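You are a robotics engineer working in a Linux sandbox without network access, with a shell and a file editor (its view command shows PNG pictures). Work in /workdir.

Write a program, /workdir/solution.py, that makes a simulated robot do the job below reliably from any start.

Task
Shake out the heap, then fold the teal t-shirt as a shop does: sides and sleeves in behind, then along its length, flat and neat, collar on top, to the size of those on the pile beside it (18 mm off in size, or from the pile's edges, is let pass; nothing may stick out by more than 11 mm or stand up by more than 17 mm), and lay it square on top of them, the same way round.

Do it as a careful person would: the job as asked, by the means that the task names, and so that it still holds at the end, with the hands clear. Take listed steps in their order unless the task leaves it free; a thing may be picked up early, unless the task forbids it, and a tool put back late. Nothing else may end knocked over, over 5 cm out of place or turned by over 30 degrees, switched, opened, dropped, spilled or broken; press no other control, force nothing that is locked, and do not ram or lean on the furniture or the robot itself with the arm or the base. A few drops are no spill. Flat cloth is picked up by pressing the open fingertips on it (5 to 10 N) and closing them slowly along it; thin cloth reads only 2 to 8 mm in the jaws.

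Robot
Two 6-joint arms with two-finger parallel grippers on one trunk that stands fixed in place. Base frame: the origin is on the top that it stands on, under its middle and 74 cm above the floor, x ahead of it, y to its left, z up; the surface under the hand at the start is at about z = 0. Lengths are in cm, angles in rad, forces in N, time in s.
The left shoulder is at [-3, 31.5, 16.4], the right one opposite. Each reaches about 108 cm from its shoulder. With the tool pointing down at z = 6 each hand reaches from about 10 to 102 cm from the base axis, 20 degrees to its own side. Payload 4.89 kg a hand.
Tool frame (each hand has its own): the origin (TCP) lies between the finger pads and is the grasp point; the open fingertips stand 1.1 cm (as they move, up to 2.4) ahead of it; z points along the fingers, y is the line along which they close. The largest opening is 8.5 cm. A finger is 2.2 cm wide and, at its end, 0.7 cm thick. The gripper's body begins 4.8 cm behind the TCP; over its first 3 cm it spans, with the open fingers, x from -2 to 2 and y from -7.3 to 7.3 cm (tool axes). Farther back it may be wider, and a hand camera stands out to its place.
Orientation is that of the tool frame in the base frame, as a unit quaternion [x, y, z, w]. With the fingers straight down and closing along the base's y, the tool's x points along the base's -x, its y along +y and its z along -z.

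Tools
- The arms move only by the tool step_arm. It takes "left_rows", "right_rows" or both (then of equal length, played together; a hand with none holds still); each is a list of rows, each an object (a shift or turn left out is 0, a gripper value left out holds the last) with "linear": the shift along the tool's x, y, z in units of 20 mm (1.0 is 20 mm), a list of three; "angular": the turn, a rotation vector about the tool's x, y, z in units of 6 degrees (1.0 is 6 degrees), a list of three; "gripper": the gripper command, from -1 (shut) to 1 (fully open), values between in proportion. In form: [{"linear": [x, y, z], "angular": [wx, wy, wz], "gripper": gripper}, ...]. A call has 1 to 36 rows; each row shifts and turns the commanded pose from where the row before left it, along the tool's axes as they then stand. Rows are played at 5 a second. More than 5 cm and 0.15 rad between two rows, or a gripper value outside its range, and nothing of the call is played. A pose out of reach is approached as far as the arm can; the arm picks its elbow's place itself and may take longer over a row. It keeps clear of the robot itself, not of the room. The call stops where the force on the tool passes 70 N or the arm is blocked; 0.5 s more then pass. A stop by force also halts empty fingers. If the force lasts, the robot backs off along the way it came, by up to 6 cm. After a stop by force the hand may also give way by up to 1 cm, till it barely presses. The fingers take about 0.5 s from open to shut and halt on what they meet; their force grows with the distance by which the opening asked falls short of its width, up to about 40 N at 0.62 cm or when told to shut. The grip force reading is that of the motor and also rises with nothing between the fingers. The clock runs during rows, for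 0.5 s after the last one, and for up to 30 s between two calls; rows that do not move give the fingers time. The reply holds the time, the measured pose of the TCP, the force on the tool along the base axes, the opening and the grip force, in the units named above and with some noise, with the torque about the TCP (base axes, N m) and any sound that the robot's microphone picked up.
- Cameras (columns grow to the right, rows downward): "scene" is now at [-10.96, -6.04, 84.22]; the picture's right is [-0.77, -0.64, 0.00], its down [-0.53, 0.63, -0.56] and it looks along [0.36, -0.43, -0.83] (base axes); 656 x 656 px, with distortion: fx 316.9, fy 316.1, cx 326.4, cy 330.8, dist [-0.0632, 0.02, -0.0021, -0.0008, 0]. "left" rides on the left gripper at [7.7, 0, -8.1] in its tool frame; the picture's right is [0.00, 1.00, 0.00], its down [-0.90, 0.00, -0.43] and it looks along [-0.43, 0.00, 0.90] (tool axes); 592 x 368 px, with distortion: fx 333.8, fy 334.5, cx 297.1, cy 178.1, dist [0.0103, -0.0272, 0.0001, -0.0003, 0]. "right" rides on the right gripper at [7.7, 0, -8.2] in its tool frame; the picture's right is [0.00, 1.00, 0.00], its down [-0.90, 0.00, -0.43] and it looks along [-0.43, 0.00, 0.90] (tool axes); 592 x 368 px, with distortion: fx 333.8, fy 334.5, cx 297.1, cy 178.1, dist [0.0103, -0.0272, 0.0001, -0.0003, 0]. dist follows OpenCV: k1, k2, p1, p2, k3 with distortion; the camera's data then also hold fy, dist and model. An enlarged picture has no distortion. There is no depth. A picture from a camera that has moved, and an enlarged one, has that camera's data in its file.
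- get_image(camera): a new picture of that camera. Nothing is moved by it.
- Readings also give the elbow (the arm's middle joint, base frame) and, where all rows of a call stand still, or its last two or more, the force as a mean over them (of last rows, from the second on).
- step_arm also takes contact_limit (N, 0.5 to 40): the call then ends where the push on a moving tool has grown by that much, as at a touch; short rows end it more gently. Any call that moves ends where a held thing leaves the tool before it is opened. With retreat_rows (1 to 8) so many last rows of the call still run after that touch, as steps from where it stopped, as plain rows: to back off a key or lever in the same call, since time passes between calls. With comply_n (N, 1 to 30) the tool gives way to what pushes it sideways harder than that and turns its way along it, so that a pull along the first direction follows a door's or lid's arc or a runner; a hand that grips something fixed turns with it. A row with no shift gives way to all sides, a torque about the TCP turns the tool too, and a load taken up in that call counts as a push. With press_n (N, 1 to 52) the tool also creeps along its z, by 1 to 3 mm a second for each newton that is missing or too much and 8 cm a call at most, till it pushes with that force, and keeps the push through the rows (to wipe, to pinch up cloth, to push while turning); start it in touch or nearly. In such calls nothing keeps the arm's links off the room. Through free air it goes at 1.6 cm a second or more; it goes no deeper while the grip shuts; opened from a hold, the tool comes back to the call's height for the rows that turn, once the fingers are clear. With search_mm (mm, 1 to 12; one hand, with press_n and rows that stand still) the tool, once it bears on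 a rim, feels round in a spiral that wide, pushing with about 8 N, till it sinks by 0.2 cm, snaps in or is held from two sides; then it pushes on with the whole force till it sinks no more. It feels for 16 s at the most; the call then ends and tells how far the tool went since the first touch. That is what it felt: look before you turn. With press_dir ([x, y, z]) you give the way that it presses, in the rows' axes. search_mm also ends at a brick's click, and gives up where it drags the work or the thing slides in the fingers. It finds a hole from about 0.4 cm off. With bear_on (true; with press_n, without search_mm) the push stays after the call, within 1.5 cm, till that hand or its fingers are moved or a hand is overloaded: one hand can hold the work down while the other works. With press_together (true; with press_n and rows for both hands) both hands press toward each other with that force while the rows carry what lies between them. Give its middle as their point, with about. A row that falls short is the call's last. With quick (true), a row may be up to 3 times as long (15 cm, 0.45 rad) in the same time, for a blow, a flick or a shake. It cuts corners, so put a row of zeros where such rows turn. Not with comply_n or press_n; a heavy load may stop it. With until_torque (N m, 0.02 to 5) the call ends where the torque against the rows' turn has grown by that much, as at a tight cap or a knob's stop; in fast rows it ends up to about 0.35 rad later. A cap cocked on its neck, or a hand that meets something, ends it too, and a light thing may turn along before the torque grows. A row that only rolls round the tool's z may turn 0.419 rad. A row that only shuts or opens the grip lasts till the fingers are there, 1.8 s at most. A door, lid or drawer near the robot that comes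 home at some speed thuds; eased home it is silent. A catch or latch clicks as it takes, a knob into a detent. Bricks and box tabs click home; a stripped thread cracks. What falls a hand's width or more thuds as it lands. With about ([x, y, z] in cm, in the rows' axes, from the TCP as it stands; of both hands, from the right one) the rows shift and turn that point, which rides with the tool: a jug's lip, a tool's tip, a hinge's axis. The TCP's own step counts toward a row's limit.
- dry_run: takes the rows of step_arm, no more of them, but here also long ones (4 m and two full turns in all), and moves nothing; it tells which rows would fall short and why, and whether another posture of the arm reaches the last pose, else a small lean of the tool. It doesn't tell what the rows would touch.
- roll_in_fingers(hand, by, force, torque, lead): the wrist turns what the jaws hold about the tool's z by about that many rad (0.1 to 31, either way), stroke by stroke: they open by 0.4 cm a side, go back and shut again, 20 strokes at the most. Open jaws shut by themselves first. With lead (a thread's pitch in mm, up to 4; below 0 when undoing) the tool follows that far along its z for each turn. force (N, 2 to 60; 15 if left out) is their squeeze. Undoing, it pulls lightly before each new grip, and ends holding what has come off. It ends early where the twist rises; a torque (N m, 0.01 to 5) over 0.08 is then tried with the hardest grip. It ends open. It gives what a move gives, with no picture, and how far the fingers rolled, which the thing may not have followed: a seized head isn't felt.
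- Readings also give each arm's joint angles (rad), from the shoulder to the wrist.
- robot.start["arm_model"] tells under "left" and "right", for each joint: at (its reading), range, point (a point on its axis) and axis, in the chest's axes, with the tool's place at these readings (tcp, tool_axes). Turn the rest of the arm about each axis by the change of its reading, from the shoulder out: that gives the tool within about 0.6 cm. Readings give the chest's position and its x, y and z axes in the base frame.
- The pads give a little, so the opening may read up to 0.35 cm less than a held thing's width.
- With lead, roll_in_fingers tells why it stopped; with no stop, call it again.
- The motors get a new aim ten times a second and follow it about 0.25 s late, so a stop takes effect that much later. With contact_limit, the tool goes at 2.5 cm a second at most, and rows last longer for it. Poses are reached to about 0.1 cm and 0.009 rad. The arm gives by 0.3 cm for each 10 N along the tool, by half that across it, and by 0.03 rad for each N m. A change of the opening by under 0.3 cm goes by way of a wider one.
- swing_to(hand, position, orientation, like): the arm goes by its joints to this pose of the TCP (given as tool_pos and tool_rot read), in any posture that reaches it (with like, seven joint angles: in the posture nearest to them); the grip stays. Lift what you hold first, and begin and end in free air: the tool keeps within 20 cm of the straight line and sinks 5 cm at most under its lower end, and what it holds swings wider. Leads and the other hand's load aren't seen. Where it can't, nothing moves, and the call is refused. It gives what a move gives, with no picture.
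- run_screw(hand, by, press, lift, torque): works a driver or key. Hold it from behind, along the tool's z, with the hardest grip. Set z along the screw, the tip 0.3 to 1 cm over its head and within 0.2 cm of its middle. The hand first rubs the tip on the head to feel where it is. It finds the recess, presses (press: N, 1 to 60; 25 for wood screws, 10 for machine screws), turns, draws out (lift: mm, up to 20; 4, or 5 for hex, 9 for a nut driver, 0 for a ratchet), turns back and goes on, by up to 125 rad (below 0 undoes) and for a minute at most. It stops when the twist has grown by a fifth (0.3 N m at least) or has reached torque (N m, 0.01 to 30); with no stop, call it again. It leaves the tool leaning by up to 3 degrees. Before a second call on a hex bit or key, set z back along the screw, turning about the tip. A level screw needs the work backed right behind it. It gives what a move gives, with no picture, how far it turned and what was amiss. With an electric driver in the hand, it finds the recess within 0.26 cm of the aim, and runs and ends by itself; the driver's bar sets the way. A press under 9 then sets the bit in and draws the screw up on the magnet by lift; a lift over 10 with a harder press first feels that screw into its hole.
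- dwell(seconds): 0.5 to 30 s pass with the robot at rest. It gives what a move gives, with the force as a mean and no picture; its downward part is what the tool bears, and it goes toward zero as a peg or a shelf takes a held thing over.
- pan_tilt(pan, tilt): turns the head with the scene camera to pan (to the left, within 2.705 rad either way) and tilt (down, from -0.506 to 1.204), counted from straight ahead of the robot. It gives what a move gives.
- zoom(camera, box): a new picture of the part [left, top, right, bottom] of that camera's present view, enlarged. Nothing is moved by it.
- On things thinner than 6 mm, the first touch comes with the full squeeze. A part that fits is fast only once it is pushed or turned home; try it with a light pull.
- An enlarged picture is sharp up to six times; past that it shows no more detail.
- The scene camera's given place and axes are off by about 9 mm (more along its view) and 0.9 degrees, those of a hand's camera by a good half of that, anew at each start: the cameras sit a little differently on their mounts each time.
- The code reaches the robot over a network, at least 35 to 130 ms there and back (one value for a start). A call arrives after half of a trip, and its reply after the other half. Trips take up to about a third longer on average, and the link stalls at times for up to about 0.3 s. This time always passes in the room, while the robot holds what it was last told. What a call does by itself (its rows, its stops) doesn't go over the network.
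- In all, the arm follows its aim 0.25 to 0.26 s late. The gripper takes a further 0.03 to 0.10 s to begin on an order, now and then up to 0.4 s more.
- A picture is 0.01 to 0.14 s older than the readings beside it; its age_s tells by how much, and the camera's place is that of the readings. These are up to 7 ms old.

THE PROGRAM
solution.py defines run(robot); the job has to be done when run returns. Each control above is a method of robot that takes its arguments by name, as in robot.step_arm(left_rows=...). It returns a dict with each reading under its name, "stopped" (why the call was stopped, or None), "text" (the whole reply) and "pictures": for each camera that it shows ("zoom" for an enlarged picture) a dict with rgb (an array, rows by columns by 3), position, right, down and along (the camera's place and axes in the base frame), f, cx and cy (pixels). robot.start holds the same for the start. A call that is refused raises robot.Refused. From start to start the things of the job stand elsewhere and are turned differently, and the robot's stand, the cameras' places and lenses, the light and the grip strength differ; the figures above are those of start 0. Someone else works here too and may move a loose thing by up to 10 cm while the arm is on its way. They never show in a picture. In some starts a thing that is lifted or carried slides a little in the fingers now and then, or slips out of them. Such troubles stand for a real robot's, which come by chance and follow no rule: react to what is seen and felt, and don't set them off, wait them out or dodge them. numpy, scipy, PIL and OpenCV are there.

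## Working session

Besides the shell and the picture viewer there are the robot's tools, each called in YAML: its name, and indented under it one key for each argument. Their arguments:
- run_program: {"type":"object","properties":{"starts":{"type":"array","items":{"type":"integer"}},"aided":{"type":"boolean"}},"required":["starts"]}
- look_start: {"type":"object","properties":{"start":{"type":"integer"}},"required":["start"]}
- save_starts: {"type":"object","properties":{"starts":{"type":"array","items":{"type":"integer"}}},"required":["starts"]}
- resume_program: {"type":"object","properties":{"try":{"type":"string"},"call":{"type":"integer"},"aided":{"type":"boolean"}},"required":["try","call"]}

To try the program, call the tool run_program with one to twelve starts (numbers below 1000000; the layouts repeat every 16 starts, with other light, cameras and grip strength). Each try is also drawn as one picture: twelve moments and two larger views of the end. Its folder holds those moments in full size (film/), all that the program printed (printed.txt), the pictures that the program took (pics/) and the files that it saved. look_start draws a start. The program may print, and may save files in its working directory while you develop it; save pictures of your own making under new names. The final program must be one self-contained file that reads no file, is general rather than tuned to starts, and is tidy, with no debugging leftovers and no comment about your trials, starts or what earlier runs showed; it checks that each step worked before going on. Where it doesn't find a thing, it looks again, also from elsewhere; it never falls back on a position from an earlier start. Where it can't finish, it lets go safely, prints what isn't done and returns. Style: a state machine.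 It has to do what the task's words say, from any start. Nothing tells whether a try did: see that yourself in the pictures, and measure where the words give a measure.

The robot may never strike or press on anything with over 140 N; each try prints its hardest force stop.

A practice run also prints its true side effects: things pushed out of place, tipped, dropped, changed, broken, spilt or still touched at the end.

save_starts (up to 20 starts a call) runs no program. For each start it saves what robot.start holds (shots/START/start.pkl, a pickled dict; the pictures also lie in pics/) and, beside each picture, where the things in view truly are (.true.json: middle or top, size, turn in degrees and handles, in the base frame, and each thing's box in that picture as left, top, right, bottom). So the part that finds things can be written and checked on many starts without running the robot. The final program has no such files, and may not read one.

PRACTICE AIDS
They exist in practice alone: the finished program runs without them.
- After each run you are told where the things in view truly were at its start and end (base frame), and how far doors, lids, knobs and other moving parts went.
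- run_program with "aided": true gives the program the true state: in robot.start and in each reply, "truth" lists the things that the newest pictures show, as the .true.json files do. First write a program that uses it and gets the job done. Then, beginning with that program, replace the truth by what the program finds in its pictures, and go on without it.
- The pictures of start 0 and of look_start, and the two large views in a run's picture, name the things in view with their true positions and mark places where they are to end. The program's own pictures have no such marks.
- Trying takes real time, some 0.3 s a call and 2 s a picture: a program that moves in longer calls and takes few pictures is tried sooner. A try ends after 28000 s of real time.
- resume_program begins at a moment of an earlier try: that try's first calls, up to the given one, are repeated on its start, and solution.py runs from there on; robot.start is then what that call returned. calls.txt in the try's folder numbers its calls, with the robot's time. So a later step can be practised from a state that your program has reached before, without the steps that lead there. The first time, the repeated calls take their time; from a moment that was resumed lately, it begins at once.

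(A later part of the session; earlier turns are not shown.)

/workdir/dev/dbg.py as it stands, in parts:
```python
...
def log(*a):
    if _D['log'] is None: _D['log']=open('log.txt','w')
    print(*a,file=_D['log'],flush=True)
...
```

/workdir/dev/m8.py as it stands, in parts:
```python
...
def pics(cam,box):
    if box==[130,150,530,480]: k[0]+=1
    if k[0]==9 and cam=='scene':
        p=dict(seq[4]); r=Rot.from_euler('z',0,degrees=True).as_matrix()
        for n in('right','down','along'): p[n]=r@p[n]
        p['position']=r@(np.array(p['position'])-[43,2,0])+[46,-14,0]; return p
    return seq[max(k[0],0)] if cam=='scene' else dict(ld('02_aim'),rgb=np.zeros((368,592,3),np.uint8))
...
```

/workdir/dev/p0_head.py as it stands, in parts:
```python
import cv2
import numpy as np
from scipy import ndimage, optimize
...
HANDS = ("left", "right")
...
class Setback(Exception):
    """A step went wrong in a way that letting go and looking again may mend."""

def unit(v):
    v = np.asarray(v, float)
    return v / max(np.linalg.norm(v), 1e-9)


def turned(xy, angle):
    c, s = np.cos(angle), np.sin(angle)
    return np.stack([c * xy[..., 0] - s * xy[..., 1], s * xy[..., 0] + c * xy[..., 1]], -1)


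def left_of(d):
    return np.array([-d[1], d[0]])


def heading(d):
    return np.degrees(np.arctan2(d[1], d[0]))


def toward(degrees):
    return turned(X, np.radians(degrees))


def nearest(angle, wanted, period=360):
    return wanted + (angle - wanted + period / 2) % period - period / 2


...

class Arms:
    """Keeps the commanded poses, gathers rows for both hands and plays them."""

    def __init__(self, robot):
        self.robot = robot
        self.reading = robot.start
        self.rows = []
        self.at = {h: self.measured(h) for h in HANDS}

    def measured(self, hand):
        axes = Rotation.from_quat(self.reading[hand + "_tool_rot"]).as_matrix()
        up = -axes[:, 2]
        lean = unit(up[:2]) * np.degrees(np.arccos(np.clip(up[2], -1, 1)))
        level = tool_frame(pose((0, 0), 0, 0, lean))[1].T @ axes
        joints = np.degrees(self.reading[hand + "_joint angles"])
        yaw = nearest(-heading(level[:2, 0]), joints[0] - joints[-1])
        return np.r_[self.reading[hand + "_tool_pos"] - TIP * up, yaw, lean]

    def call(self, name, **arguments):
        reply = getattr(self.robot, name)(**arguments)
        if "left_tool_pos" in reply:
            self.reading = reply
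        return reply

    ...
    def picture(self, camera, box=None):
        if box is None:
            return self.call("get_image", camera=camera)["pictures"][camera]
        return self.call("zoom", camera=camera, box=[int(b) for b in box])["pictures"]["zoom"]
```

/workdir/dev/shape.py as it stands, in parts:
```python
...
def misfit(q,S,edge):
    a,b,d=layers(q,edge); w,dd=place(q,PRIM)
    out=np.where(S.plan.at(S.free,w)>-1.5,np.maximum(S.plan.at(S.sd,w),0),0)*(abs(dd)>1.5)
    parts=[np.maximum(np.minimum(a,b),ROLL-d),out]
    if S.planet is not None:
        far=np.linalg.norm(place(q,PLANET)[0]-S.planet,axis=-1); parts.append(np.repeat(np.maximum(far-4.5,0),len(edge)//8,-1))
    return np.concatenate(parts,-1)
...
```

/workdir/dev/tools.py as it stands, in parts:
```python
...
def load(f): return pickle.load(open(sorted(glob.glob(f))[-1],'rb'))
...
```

```bash
cd /workdir; python3 - <<'E'
s=open('dev/p0_head.py').read()
s=s.replace('joints[0] - joints[-1])','SIDE[hand] * (joints[-1] - joints[0]))')
s=s.replace('''import cv2
import numpy as np''','''"""Shakes out the teal t-shirt, folds it as a shop does and lays it on the pile.

The shirt is hung by its corners until it lies face down with the collar toward the robot.
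Its sides are folded in and its hem is folded to the shoulders. The pile is then slid to where
both hands reach it, the folded shirt is turned over onto it, and the pile is pushed home.

Lengths are in cm and angles in degrees, unless a name says otherwise.
"""
from collections import Counter, namedtuple

import cv2
import numpy as np''')
s=s.replace('''def unit(v):''','''# ------------------------------------------------------------------ geometry

def every(hands, value):
    return {hand: value for hand in hands}


def unit(v):''')
s=s.replace('''def turned(xy, angle):
    c, s = np.cos(angle), np.sin(angle)''','''def turned(xy, radians):
    c, s = np.cos(radians), np.sin(radians)''')
s=s.replace('''class Arms:''','''# -------------------------------------------------------------------- motion

class Arms:''')
s=s.replace('''        self.rows = []
        self.at = {h: self.measured(h) for h in HANDS}
''','''        self.rows = []
        self.at = {h: self.measured(h) for h in HANDS}
        self.cast = {}
''')
s=s.replace('''        if box is None:
            return self.call("get_image", camera=camera)["pictures"][camera]
        return self.call("zoom", camera=camera, box=[int(b) for b in box])["pictures"]["zoom"]
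''','''        if box is None:
            picture = self.call("get_image", camera=camera)["pictures"][camera]
        else:
            picture = self.call("zoom", camera=camera, box=list(box))["pictures"]["zoom"]
        if camera not in self.cast:
            self.cast[camera] = colour_cast(picture)
        return {**picture, "cast": self.cast[camera]}
''')
open('dev/p0_head.py','w').write(s.rstrip()+'\n')
E
cat > dev/p1_see.py <<'E'


# -------------------------------------------------------------------- seeing

WOOD = np.array([0.24, -0.42])


def project(picture, points):
    ray = points - picture["position"]
    depth = ray @ picture["along"]
    seen = depth > 0.5 * np.linalg.norm(ray, axis=-1)
    x, y = (ray @ picture[axis] / np.where(seen, depth, 1e3) for axis in ("right", "down"))
    if picture.get("dist") is not None:
        k1, k2, p1, p2, k3 = picture["dist"]
        r = x * x + y * y
        scale = 1 + k1 * r + k2 * r ** 2 + k3 * r ** 3
        x, y = (x * scale + 2 * p1 * x * y + p2 * (r + 2 * x * x),
                y * scale + 2 * p2 * x * y + p1 * (r + 2 * y * y))
    pixels = np.stack([picture["f"] * x + picture["cx"], picture.get("fy", picture["f"]) * y + picture["cy"]], -1)
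    return np.where(seen[..., None], pixels, -9).astype(np.float32)


class Plan:
    """A level grid onto which pictures are redrawn as if seen from straight above."""

    def __init__(self, low, high, cell):
        self.low, self.cell = np.array(low, float), cell
        self.xy = np.stack(np.meshgrid(*(np.arange(a, b, cell) for a, b in zip(low, high)), indexing="ij"), -1)

    @classmethod
    def around(cls, xy, radius, cell):
        return cls(np.subtract(xy, radius), np.add(xy, radius + 1e-6), cell)

    def view(self, picture, z):
        pixels = project(picture, np.dstack([self.xy, np.full(self.xy.shape[:2], z)]))
        return cv2.remap(picture["rgb"], pixels[..., 0], pixels[..., 1], cv2.INTER_LINEAR)

    def sample(self, field, xy):
        return ndimage.map_coordinates(field, np.moveaxis((xy - self.low) / self.cell, -1, 0), order=1, mode="nearest")

    def distance(self, mask):
        """Distance to the mask's outline, below zero inside it."""
        inside, outside = (cv2.distanceTransform(m.astype(np.uint8), cv2.DIST_L2, cv2.DIST_MASK_PRECISE)
                           for m in (mask, ~mask))
        return np.clip(np.where(mask, 0.5 - inside, outside - 0.5) * self.cell, -99, 99)


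def chroma(rgb, cast=(0.0, 0.0)):
    """Red and blue against green, on a log scale, and the green itself."""
    red, green, blue = np.moveaxis(cv2.GaussianBlur(rgb.astype(np.float32), (0, 0), 0.8) + 2, -1, 0)
    return np.log(red / green) - cast[0], np.log(blue / green) - cast[1], green


def colour_cast(picture):
    """How far this camera's colours are off, judged by the wood in front of the robot."""
    red, blue, _ = chroma(Plan((15, -40), (54, 40), 0.5).view(picture, 0))
    wood = (red > 0.06) & (red < 0.42) & (blue < -0.2)
    return np.array([np.median(red[wood]), np.median(blue[wood])]) - WOOD if wood.sum() > 200 else np.zeros(2)


def morph(mask, operation, size):
    return cv2.morphologyEx(mask.astype(np.uint8), operation, np.ones((size, size), np.uint8)) > 0


def main_parts(mask):
    labels, count = ndimage.label(morph(mask, cv2.MORPH_OPEN, 3))
    sizes = np.bincount(labels.ravel())[1:]
    return np.isin(labels, 1 + np.flatnonzero(sizes > 0.08 * sizes.max())) if count else labels > 0


def colours(rgb, cast):
    """Masks of the teal shirt, of the yellow print on its front, of the pile's orange top and of bare wood."""
    red, blue, green = chroma(rgb, cast)
    teal = morph(main_parts((red + blue < -0.46) & (red < -0.3)), cv2.MORPH_DILATE, 5) & (red < -0.15)
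    yellow = np.zeros_like(teal)
    if teal.any():
        bright = green > 1.18 * np.median(green[teal])
        labels, _ = ndimage.label(morph(bright & (blue < -0.64) & (red > -0.05) & (red < 0.38), cv2.MORPH_OPEN, 3))
        yellow = np.isin(labels, labels[morph(teal, cv2.MORPH_DILATE, 7) & (labels > 0)])
        teal = ndimage.binary_fill_holes(morph(teal | yellow, cv2.MORPH_CLOSE, 5))
    orange = main_parts((red > 0.38) & (red - blue > 0.96) & ~teal)
    return teal, yellow, ndimage.binary_fill_holes(orange), (red > 0.1) & (blue < -0.22) & ~teal & ~orange


class Patch:
    """What a picture shows of a thing, in plan. Its edge is the part of its outline that nothing hides."""

    def __init__(self, plan, mask, ground):
        self.plan, self.mask = plan, mask
        self.points = plan.xy[mask]
        self.area = len(self.points) * plan.cell ** 2
        self.centre = self.points.mean(0)
        self.outside = plan.distance(mask)
        self.off_ground = plan.distance(ground)
        contours = cv2.findContours(mask.astype(np.uint8), cv2.RETR_EXTERNAL, cv2.CHAIN_APPROX_NONE)[0]
        self.outline = np.vstack(contours)[:, 0, ::-1] * plan.cell + plan.low
        self.edge = self.outline[plan.sample(self.off_ground, self.outline) < 0.9]
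        self.shown = len(self.edge) / len(self.outline)
        self.front = None

    def reach(self, origin, d, offset):
        """The outline's farthest point along d, on the line that passes the origin at that offset."""
        across = unit(offset) if np.any(offset) else left_of(d)
        near = self.outline[abs((self.outline - origin - offset) @ across) < 1.1]
        if not len(near):
            raise Setback("the shirt is not where it was laid")
        return origin + offset + d * ((near - origin) @ d).max()

    def tip(self, d):
        """The outline's farthest point along d, and the way that it points."""
        along = self.outline @ d
        farthest = self.outline[along.argmax()]
        tip = self.outline[(along > along.max() - 0.4) & (np.linalg.norm(self.outline - farthest, axis=1) < 3)].mean(0)
        return tip, unit(tip - self.points[np.linalg.norm(self.points - tip, axis=1) < 6].mean(0))

    def corners(self):
        """Tips all round, with the share of their surroundings that the thing covers."""
        tips = [self.tip(toward(angle)) for angle in range(0, 360, 15)]
        return [(xy, out, (np.linalg.norm(self.points - xy, axis=1) < 5).sum() * self.plan.cell ** 2 / (25 * np.pi))
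                for xy, out in tips]

    def side(self, origin, out, axis, span):
        """A line through the outline on that side: its distance at the origin, its slope and the worst bulge."""
        stations = np.arange(*span, 1.5)
        distances = np.array([(self.reach(origin, out, axis * v) - origin) @ out for v in stations])
        slope, distance = np.polyfit(stations, distances, 1)
        return distance, slope, (distances - distance - slope * stations).max()


def see_shirt(picture, plan, z=0.5):
    teal, yellow, orange, wood = colours(plan.view(picture, z), picture["cast"])
    if teal.sum() * plan.cell ** 2 < 8:
        return None
    shirt = Patch(plan, teal, wood | orange)
    if yellow.sum() * plan.cell ** 2 > 1.5:
        shirt.front = plan.xy[yellow].mean(0)
    return shirt


def see_pile(picture, plan, z):
    _, _, orange, wood = colours(plan.view(picture, z), picture["cast"])
    return Patch(plan, orange, morph(wood, cv2.MORPH_DILATE, 9)) if orange.sum() * plan.cell ** 2 > 25 else None


def table_end(picture, origin, d, farthest):
    """How far from the origin the wood ends along d, or the farthest if it goes on."""
    steps = np.arange(0, farthest, 0.25)
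    xy = origin + steps[:, None, None] * d + np.arange(-14, 14, 0.5)[:, None] * left_of(d)
    pixels = project(picture, np.dstack([xy, np.zeros(xy.shape[:2])]))
    red, blue, _ = chroma(cv2.remap(picture["rgb"], pixels[..., 0], pixels[..., 1], cv2.INTER_LINEAR), picture["cast"])
    wood = ((red - blue > 0.54) & (red > 0.12)).mean(1) > 0.12
    ends = np.flatnonzero(morph(wood[:, None], cv2.MORPH_OPEN, 7))
    return steps[ends[-1]] if len(ends) else 0.0


class Box:
    """The rectangle that a folded piece fills; bulge tells how far anything sticks out of its sides."""

    def __init__(self, centre, axis, width, length, bulge=0.0):
        self.centre, self.axis, self.width, self.length, self.bulge = centre, axis, width, length, bulge

    @classmethod
    def fit(cls, patch, axis=None):
        centre, size, angle = cv2.minAreaRect(patch.outline.astype(np.float32))
        axis = toward(angle + 90 * (size[1] > size[0]) if axis is None else nearest(angle, heading(axis), 90))
        centre = np.array(centre)
        for _ in range(2):
            along, across = (patch.outline - centre) @ axis, (patch.outline - centre) @ left_of(axis)
            first, last = np.percentile(along, (1, 99))
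            centre, length = centre + axis * (first + last) / 2, last - first
            left, right = (patch.side(centre, s * left_of(axis), axis, (-0.36 * length, 0.36 * length)) for s in (1, -1))
            bulge = max(across.max() - left[0], -across.min() - right[0])
            centre = centre + left_of(axis) * (left[0] - right[0]) / 2
            axis = unit(axis + left_of(axis) * (left[1] - right[1]) / 2)
        return cls(centre, axis, left[0] + right[0], length, bulge)

    @classmethod
    def mean(cls, boxes):
        parts = [np.mean([getattr(b, name) for b in boxes], 0) for name in ("centre", "axis", "width", "length", "bulge")]
        return cls(parts[0], unit(parts[1]), *parts[2:])

    def moved(self, centre, axis):
        return Box(np.asarray(centre, float), axis, self.width, self.length)

    def beyond(self, xy):
        """How far points lie outside the rectangle; below zero inside it."""
        offset = xy - self.centre
        return np.maximum(abs(offset @ self.axis) - self.length / 2, abs(offset @ left_of(self.axis)) - self.width / 2)

    def corners(self):
        return np.array([self.centre + (a * self.length * self.axis + b * self.width * left_of(self.axis)) / 2
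                         for a in (1, -1) for b in (1, -1)])

    def __str__(self):
        return "%.1f x %.1f at (%.1f, %.1f) heading %.0f, bulge %.1f" % (
            self.width, self.length, *self.centre, heading(self.axis), self.bulge)


def collar_end(picture, box, z):
    """The end of the pile's top shirt that shows the seams of a collar."""
    plan = Plan.around(box.centre, 18, 0.15)
    shade = np.log(chroma(plan.view(picture, z))[2])
    seams = abs(cv2.GaussianBlur(shade, (0, 0), 1.5) - cv2.GaussianBlur(shade, (0, 0), 5))
    along, across = (plan.xy - box.centre) @ box.axis, (plan.xy - box.centre) @ left_of(box.axis)
    scores = [seams[(abs(s * along - box.length / 2 + 5.5) < 3) & (abs(across) < 5)].mean() for s in (1, -1)]
    return box.axis if scores[0] > scores[1] else -box.axis


# A t-shirt's outline about its middle: across, and from the hem toward the collar.
HEM, ARMPIT, CUFF_LOW, CUFF_TOP, NECK = np.array([[17.8, -23], [17.8, 6], [21.6, 4.8], [26.6, 14.8], [6, 23]])
HALF_OUTLINE = np.array([HEM, ARMPIT, CUFF_LOW, CUFF_TOP, NECK])
PATTERN = np.vstack([HALF_OUTLINE, [[0, 21.8]], HALF_OUTLINE[::-1] * (-1, 1)])
PATTERN_RIM = np.vstack([np.linspace(a, b, max(1, round(np.linalg.norm(b - a) / 3)), endpoint=False)
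                         for a, b in zip(PATTERN, np.roll(PATTERN, -1, 0))])
PATTERN_PLAN = Plan.around((0, 0), 70, 0.2)
PATTERN_DISTANCE = PATTERN_PLAN.distance(cv2.fillPoly(
    np.zeros(PATTERN_PLAN.xy.shape[:2], np.uint8),
    [np.round((PATTERN - PATTERN_PLAN.low)[:, ::-1] / PATTERN_PLAN.cell).astype(np.int32)], 1) > 0)
PRINT = np.array([[0, 7.0]])
ROLL = 0.8
# Places to hold it by: the corner, the point on the edge beside it, and the way out of the cloth there.
HANDLES = {
    "hem": (HEM, HEM - 1.9 * X, -Y),
    "side": (HEM, HEM + 2 * Y, X),
    "cuff": (CUFF_TOP, CUFF_TOP + 2 * unit(CUFF_LOW - CUFF_TOP), unit(CUFF_TOP - NECK)),
}


def laid(lie, uv):
    """Where pattern points come to lie, and how far they are on the unfolded side of the fold.

    A lie is x, y, turn (rad), the fold's normal (rad) and the fold's distance from the origin.
    """
    lie = np.asarray(lie)[..., None, :]
    normal = turned(X, lie[..., 3])
    xy = turned(uv, lie[..., 2]) + lie[..., :2]
    depth = (xy * normal).sum(-1) - lie[..., 4]
    return xy - 2 * np.minimum(depth, 0)[..., None] * normal, depth


def layers(lie, xy):
    """Distances of table points from the part that lies as it is, from the part folded over, and from the fold."""
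    lie = np.asarray(lie)[..., None, :]
    normal = turned(X, lie[..., 3])
    depth = (xy * normal).sum(-1) - lie[..., 4]
    kept, folded = (PATTERN_PLAN.sample(PATTERN_DISTANCE, turned(p - lie[..., :2], -lie[..., 2]))
                    for p in (xy, xy - 2 * depth[..., None] * normal))
    return kept, folded, depth


def misfits(lie, shirt, edge):
    kept, folded, depth = layers(lie, edge)
    rim, rim_depth = laid(lie, PATTERN_RIM)
    in_view = (shirt.plan.sample(shirt.off_ground, rim) < 1.5) & (abs(rim_depth) > 1.5)
    parts = [np.maximum(np.minimum(kept, folded), ROLL - depth),
             np.maximum(shirt.plan.sample(shirt.outside, rim), 0) * in_view]
    if shirt.front is not None:
        stray = np.linalg.norm(laid(lie, PRINT)[0] - shirt.front, axis=-1)
        parts.append(np.repeat(np.maximum(stray - 4.5, 0), len(edge) // 8, -1))
    return np.concatenate(parts, -1)


def fit_lies(shirt):
    """The flat lie and the once-folded lie that explain the outline best, each with its misfit."""
    edge = shirt.edge[np.linspace(0, len(shirt.edge) - 1, 110).astype(int)]
    turns = np.radians(np.arange(0, 360, 12))

    def cost(lie, points):
        return np.mean(np.sqrt(1 + np.minimum(misfits(lie, shirt, points) ** 2, 64)) - 1, -1)

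    def refined(lie, free):
        steps = np.diag([0.1, 0.1, 0.004, 0.002, 0.1])[:free]

        def slopes(x):
            ahead, behind = (misfits(np.r_[x, lie[free:]] + s * steps, shirt, edge) for s in (1, -1))
            return ((ahead - behind) / (2 * steps.sum(1)[:, None])).T

        x = optimize.least_squares(lambda x: misfits(np.r_[x, lie[free:]], shirt, edge), lie[:free], slopes,
                                   loss="soft_l1", x_scale=[1, 1, 0.04, 0.04, 1][:free], max_nfev=25).x
        return cost(np.r_[x, lie[free:]], edge), np.r_[x, lie[free:]]

    def best(guesses, count, free):
        chosen = []
        for lie in guesses[np.argsort(cost(guesses, edge[::3]))[:60]]:
            if len(chosen) < count and all(abs(nearest(lie[2] - c[2], 0, 2 * np.pi)) > 0.3 for c in chosen):
                chosen.append(lie)
        return [refined(lie, free) for lie in chosen]

    flat = best(np.array([[*shirt.centre, turn, 0, -200] for turn in turns]), 2, 3)
    folded = []
    hull = cv2.approxPolyDP(cv2.convexHull(shirt.outline.astype(np.float32)), 1.2, True)[:, 0].astype(float)
    for a, b in sorted(zip(hull, np.roll(hull, -1, 0)), key=lambda ends: -np.linalg.norm(ends[1] - ends[0]))[:3]:
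        along = unit(b - a)
        normal = left_of(along) * np.sign(left_of(along) @ (shirt.centre - a))
        foot = a + along * (along @ (shirt.centre - a))
        folded += best(np.array([[*(foot + along * i + normal * j), turn, np.radians(heading(normal)), normal @ a - ROLL]
                                 for i in range(-9, 10, 3) for j in range(0, 25, 3) for turn in turns]), 4, 5)
    return [min(fits, key=lambda fit: fit[0]) for fits in (flat, folded)]


def body_frame(shirt, lie):
    """Middle of a flat shirt and the way to its collar, going by the body alone, since sleeves lie as they like."""
    def distances(x, points):
        return PATTERN_PLAN.sample(PATTERN_DISTANCE, turned(points - x[:2], -x[2]))

    x = lie[:3]
    for _ in range(3):
        u, v = turned(shirt.edge - x[:2], -x[2]).T
        body = shirt.edge[((v > -19) & (v < 3)) | ((abs(v) > 17) & (abs(u) < 14))]
        x = optimize.least_squares(distances, x, "3-point", loss="soft_l1", f_scale=0.3, x_scale=[1, 1, 0.05],
                                   args=(body,)).x
    return x[:2], turned(Y, x[2])


def find_handle(shirt, lie, name, mirror):
    """The point on the outline at a handle and the way out there; None if other cloth lies over or under it."""
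    corner, point, out = (np.multiply(v, (mirror, 1)) for v in HANDLES[name])
    (corner, point, inner, deep), depth = laid(lie, np.array([corner, point, point - out, point - 4 * out]))
    if abs(depth[1]) < 7:
        along = left_of(turned(X, lie[3]))
        tip, out = shirt.tip(along * np.sign(along @ (point - shirt.centre)))
        return (tip, out) if np.linalg.norm(tip - point) < 9 else None
    kept, folded, _ = layers(lie, np.array([point, deep]))
    near = shirt.outline[np.linalg.norm(shirt.outline - point, axis=1) < 6.5]
    if (folded if depth[1] > 0 else kept).min() < 0.5 or len(near) < 8:
        return None
    out = unit(point - inner)
    seen = near[(near @ unit(out + unit(corner - point))).argmax()]
    return point + seen - corner, out
E
cat > /tmp/t2.py <<'E'
import numpy as np, pickle, glob, cv2, time
exec(open('/workdir/dev/p0_head.py').read()); exec(open('/workdir/dev/p1_see.py').read())
np.set_printoptions(precision=2,suppress=True,linewidth=160)
TABLE=Plan((2,-48),(70,48),0.25)
def ld(f):
    p=pickle.load(open(f,'rb')); p['cast']=colour_cast(p); return p
for f in sorted(glob.glob('runs/007_start*/*over.pkl'))+['runs/017_start13/001_flat_s.pkl']:
    p=ld(f); S=see_shirt(p,TABLE); t=time.time(); (c0,q0),(c1,q1)=fit_lies(S)
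    q=q0 if c0<c1+0.03 else q1
    print(f[9:],p['cast'],'area %d shown %.2f'%(S.area,S.shown),S.front is not None,'%.2f %.2f'%(c0,c1),'wall %.1f'%(45+table_end(p,np.array([45,0.]),X,50)),[n[0]+str(m) for n in HANDLES for m in(1,-1) if find_handle(S,q,n,m) is not None],'%.1fs'%(time.time()-t))
for f in('013','014','022'):
    p=ld(f'runs/017_start13/{f}_pile_now_r.pkl'); p['cast']=np.zeros(2); T=[t for t in p['truth'] if 'orange' in t['name']][0]
    P=see_pile(p,Plan.around(T['centre'][:2],25,0.15),4.1)
    if P is None: continue
    try: b=Box.fit(P); print(b,collar_end(p,b,4.1),P.shown,T['centre'],T['yaw']+90)
    except Setback as e: print(e)
for f,z in(('008_side2_s',1),('009_o_s',1),('012_len_s',1.5),('015_o_s',1.5)):
    print(f,Box.fit(see_shirt(ld(f'runs/017_start13/{f}.pkl'),TABLE,z),X))
E
python3 /tmp/t2.py
```

```text
start13/03_over.pkl [ 0.   -0.03] area 545 shown 1.00 False 3.61 1.62 wall 73.2 [] 1.6s
start13/06_over.pkl [ 0.   -0.03] area 691 shown 1.00 False 3.28 1.45 wall 73.2 [] 1.5s
start13/11_over.pkl [-0.   -0.02] area 1087 shown 1.00 False 2.48 0.05 wall 73.2 ['h-1', 's-1', 'c1', 'c-1'] 1.5s
start13/16_over.pkl [-0.   -0.03] area 1320 shown 1.00 False 1.86 0.08 wall 73.2 ['h1', 'h-1', 's1', 's-1', 'c1', 'c-1'] 1.4s
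start13/21_over.pkl [ 0.   -0.03] area 1727 shown 0.96 False 0.23 0.13 wall 73.2 ['h1', 's1', 'c1'] 1.5s
start3/03_over.pkl [-0.01 -0.01] area 385 shown 1.00 True 3.54 2.21 wall 71.5 [] 1.6s
start3/06_over.pkl [-0.01 -0.01] area 689 shown 1.00 True 3.29 1.09 wall 71.5 ['c1', 'c-1'] 1.7s
start3/11_over.pkl [-0.02 -0.01] area 1028 shown 1.00 False 3.13 0.33 wall 71.5 ['h-1', 's-1', 'c1', 'c-1'] 1.5s
start3/16_over.pkl [-0.02 -0.01] area 1125 shown 1.00 False 2.89 0.36 wall 71.5 ['h1', 'h-1', 's1', 's-1', 'c1', 'c-1'] 1.8s
start3/21_over.pkl [-0.02 -0.01] area 1687 shown 0.96 True 0.20 0.09 wall 71.5 ['h-1', 's-1', 'c-1'] 1.5s
start5/03_over.pkl [-0.03  0.01] area 777 shown 1.00 False 3.27 0.78 wall 67.2 ['c1'] 1.4s
start5/06_over.pkl [-0.03  0.  ] area 787 shown 1.00 False 3.88 0.82 wall 67.2 ['c1', 'c-1'] 1.8s
start5/11_over.pkl [-0.03  0.01] area 882 shown 1.00 False 3.28 0.56 wall 67.2 ['h-1', 's-1', 'c1', 'c-1'] 1.7s
start5/14_over.pkl [-0.03  0.  ] area 715 shown 0.99 True 2.89 0.99 wall 67.2 [] 1.8s
start5/17_over.pkl [-0.03  0.01] area 716 shown 1.00 False 4.05 0.88 wall 67.2 [] 1.6s
start9/03_over.pkl [ 0.01 -0.01] area 674 shown 0.98 False 2.86 1.17 wall 73.8 [] 1.7s
start9/06_over.pkl [ 0.01 -0.01] area 691 shown 0.99 True 3.66 0.80 wall 73.8 [] 1.8s
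start9/11_over.pkl [ 0.01 -0.01] area 853 shown 1.00 True 3.54 0.07 wall 73.8 [] 1.7s
start9/14_over.pkl [ 0.02 -0.01] area 769 shown 1.00 True 2.48 0.47 wall 73.8 [] 1.7s
start9/17_over.pkl [ 0.01 -0.01] area 657 shown 0.98 False 2.71 1.15 wall 73.8 [] 1.5s
start13/001_flat_s.pkl [ 0.   -0.03] area 1695 shown 0.97 False 0.29 0.08 wall 73.2 ['h1', 's1', 'c1'] 1.4s
20.7 x 22.9 at (17.7, -60.6) heading 7, bulge 0.4 [0.99 0.13] 1.0 [17.6, -60.3, 3.1] 8.0
20.0 x 23.1 at (42.2, -27.5) heading 1, bulge 0.3 [1.   0.02] 1.0 [42.1, -27.4, 3.1] 0.0
008_side2_s 21.0 x 47.5 at (31.9, 3.0) heading 6, bulge 0.4
009_o_s 20.9 x 47.5 at (31.9, 3.0) heading 6, bulge 0.4
012_len_s 21.1 x 24.1 at (43.7, 4.1) heading 8, bulge 0.4
015_o_s 21.1 x 24.0 at (43.8, 4.1) heading 8, bulge 0.4
```

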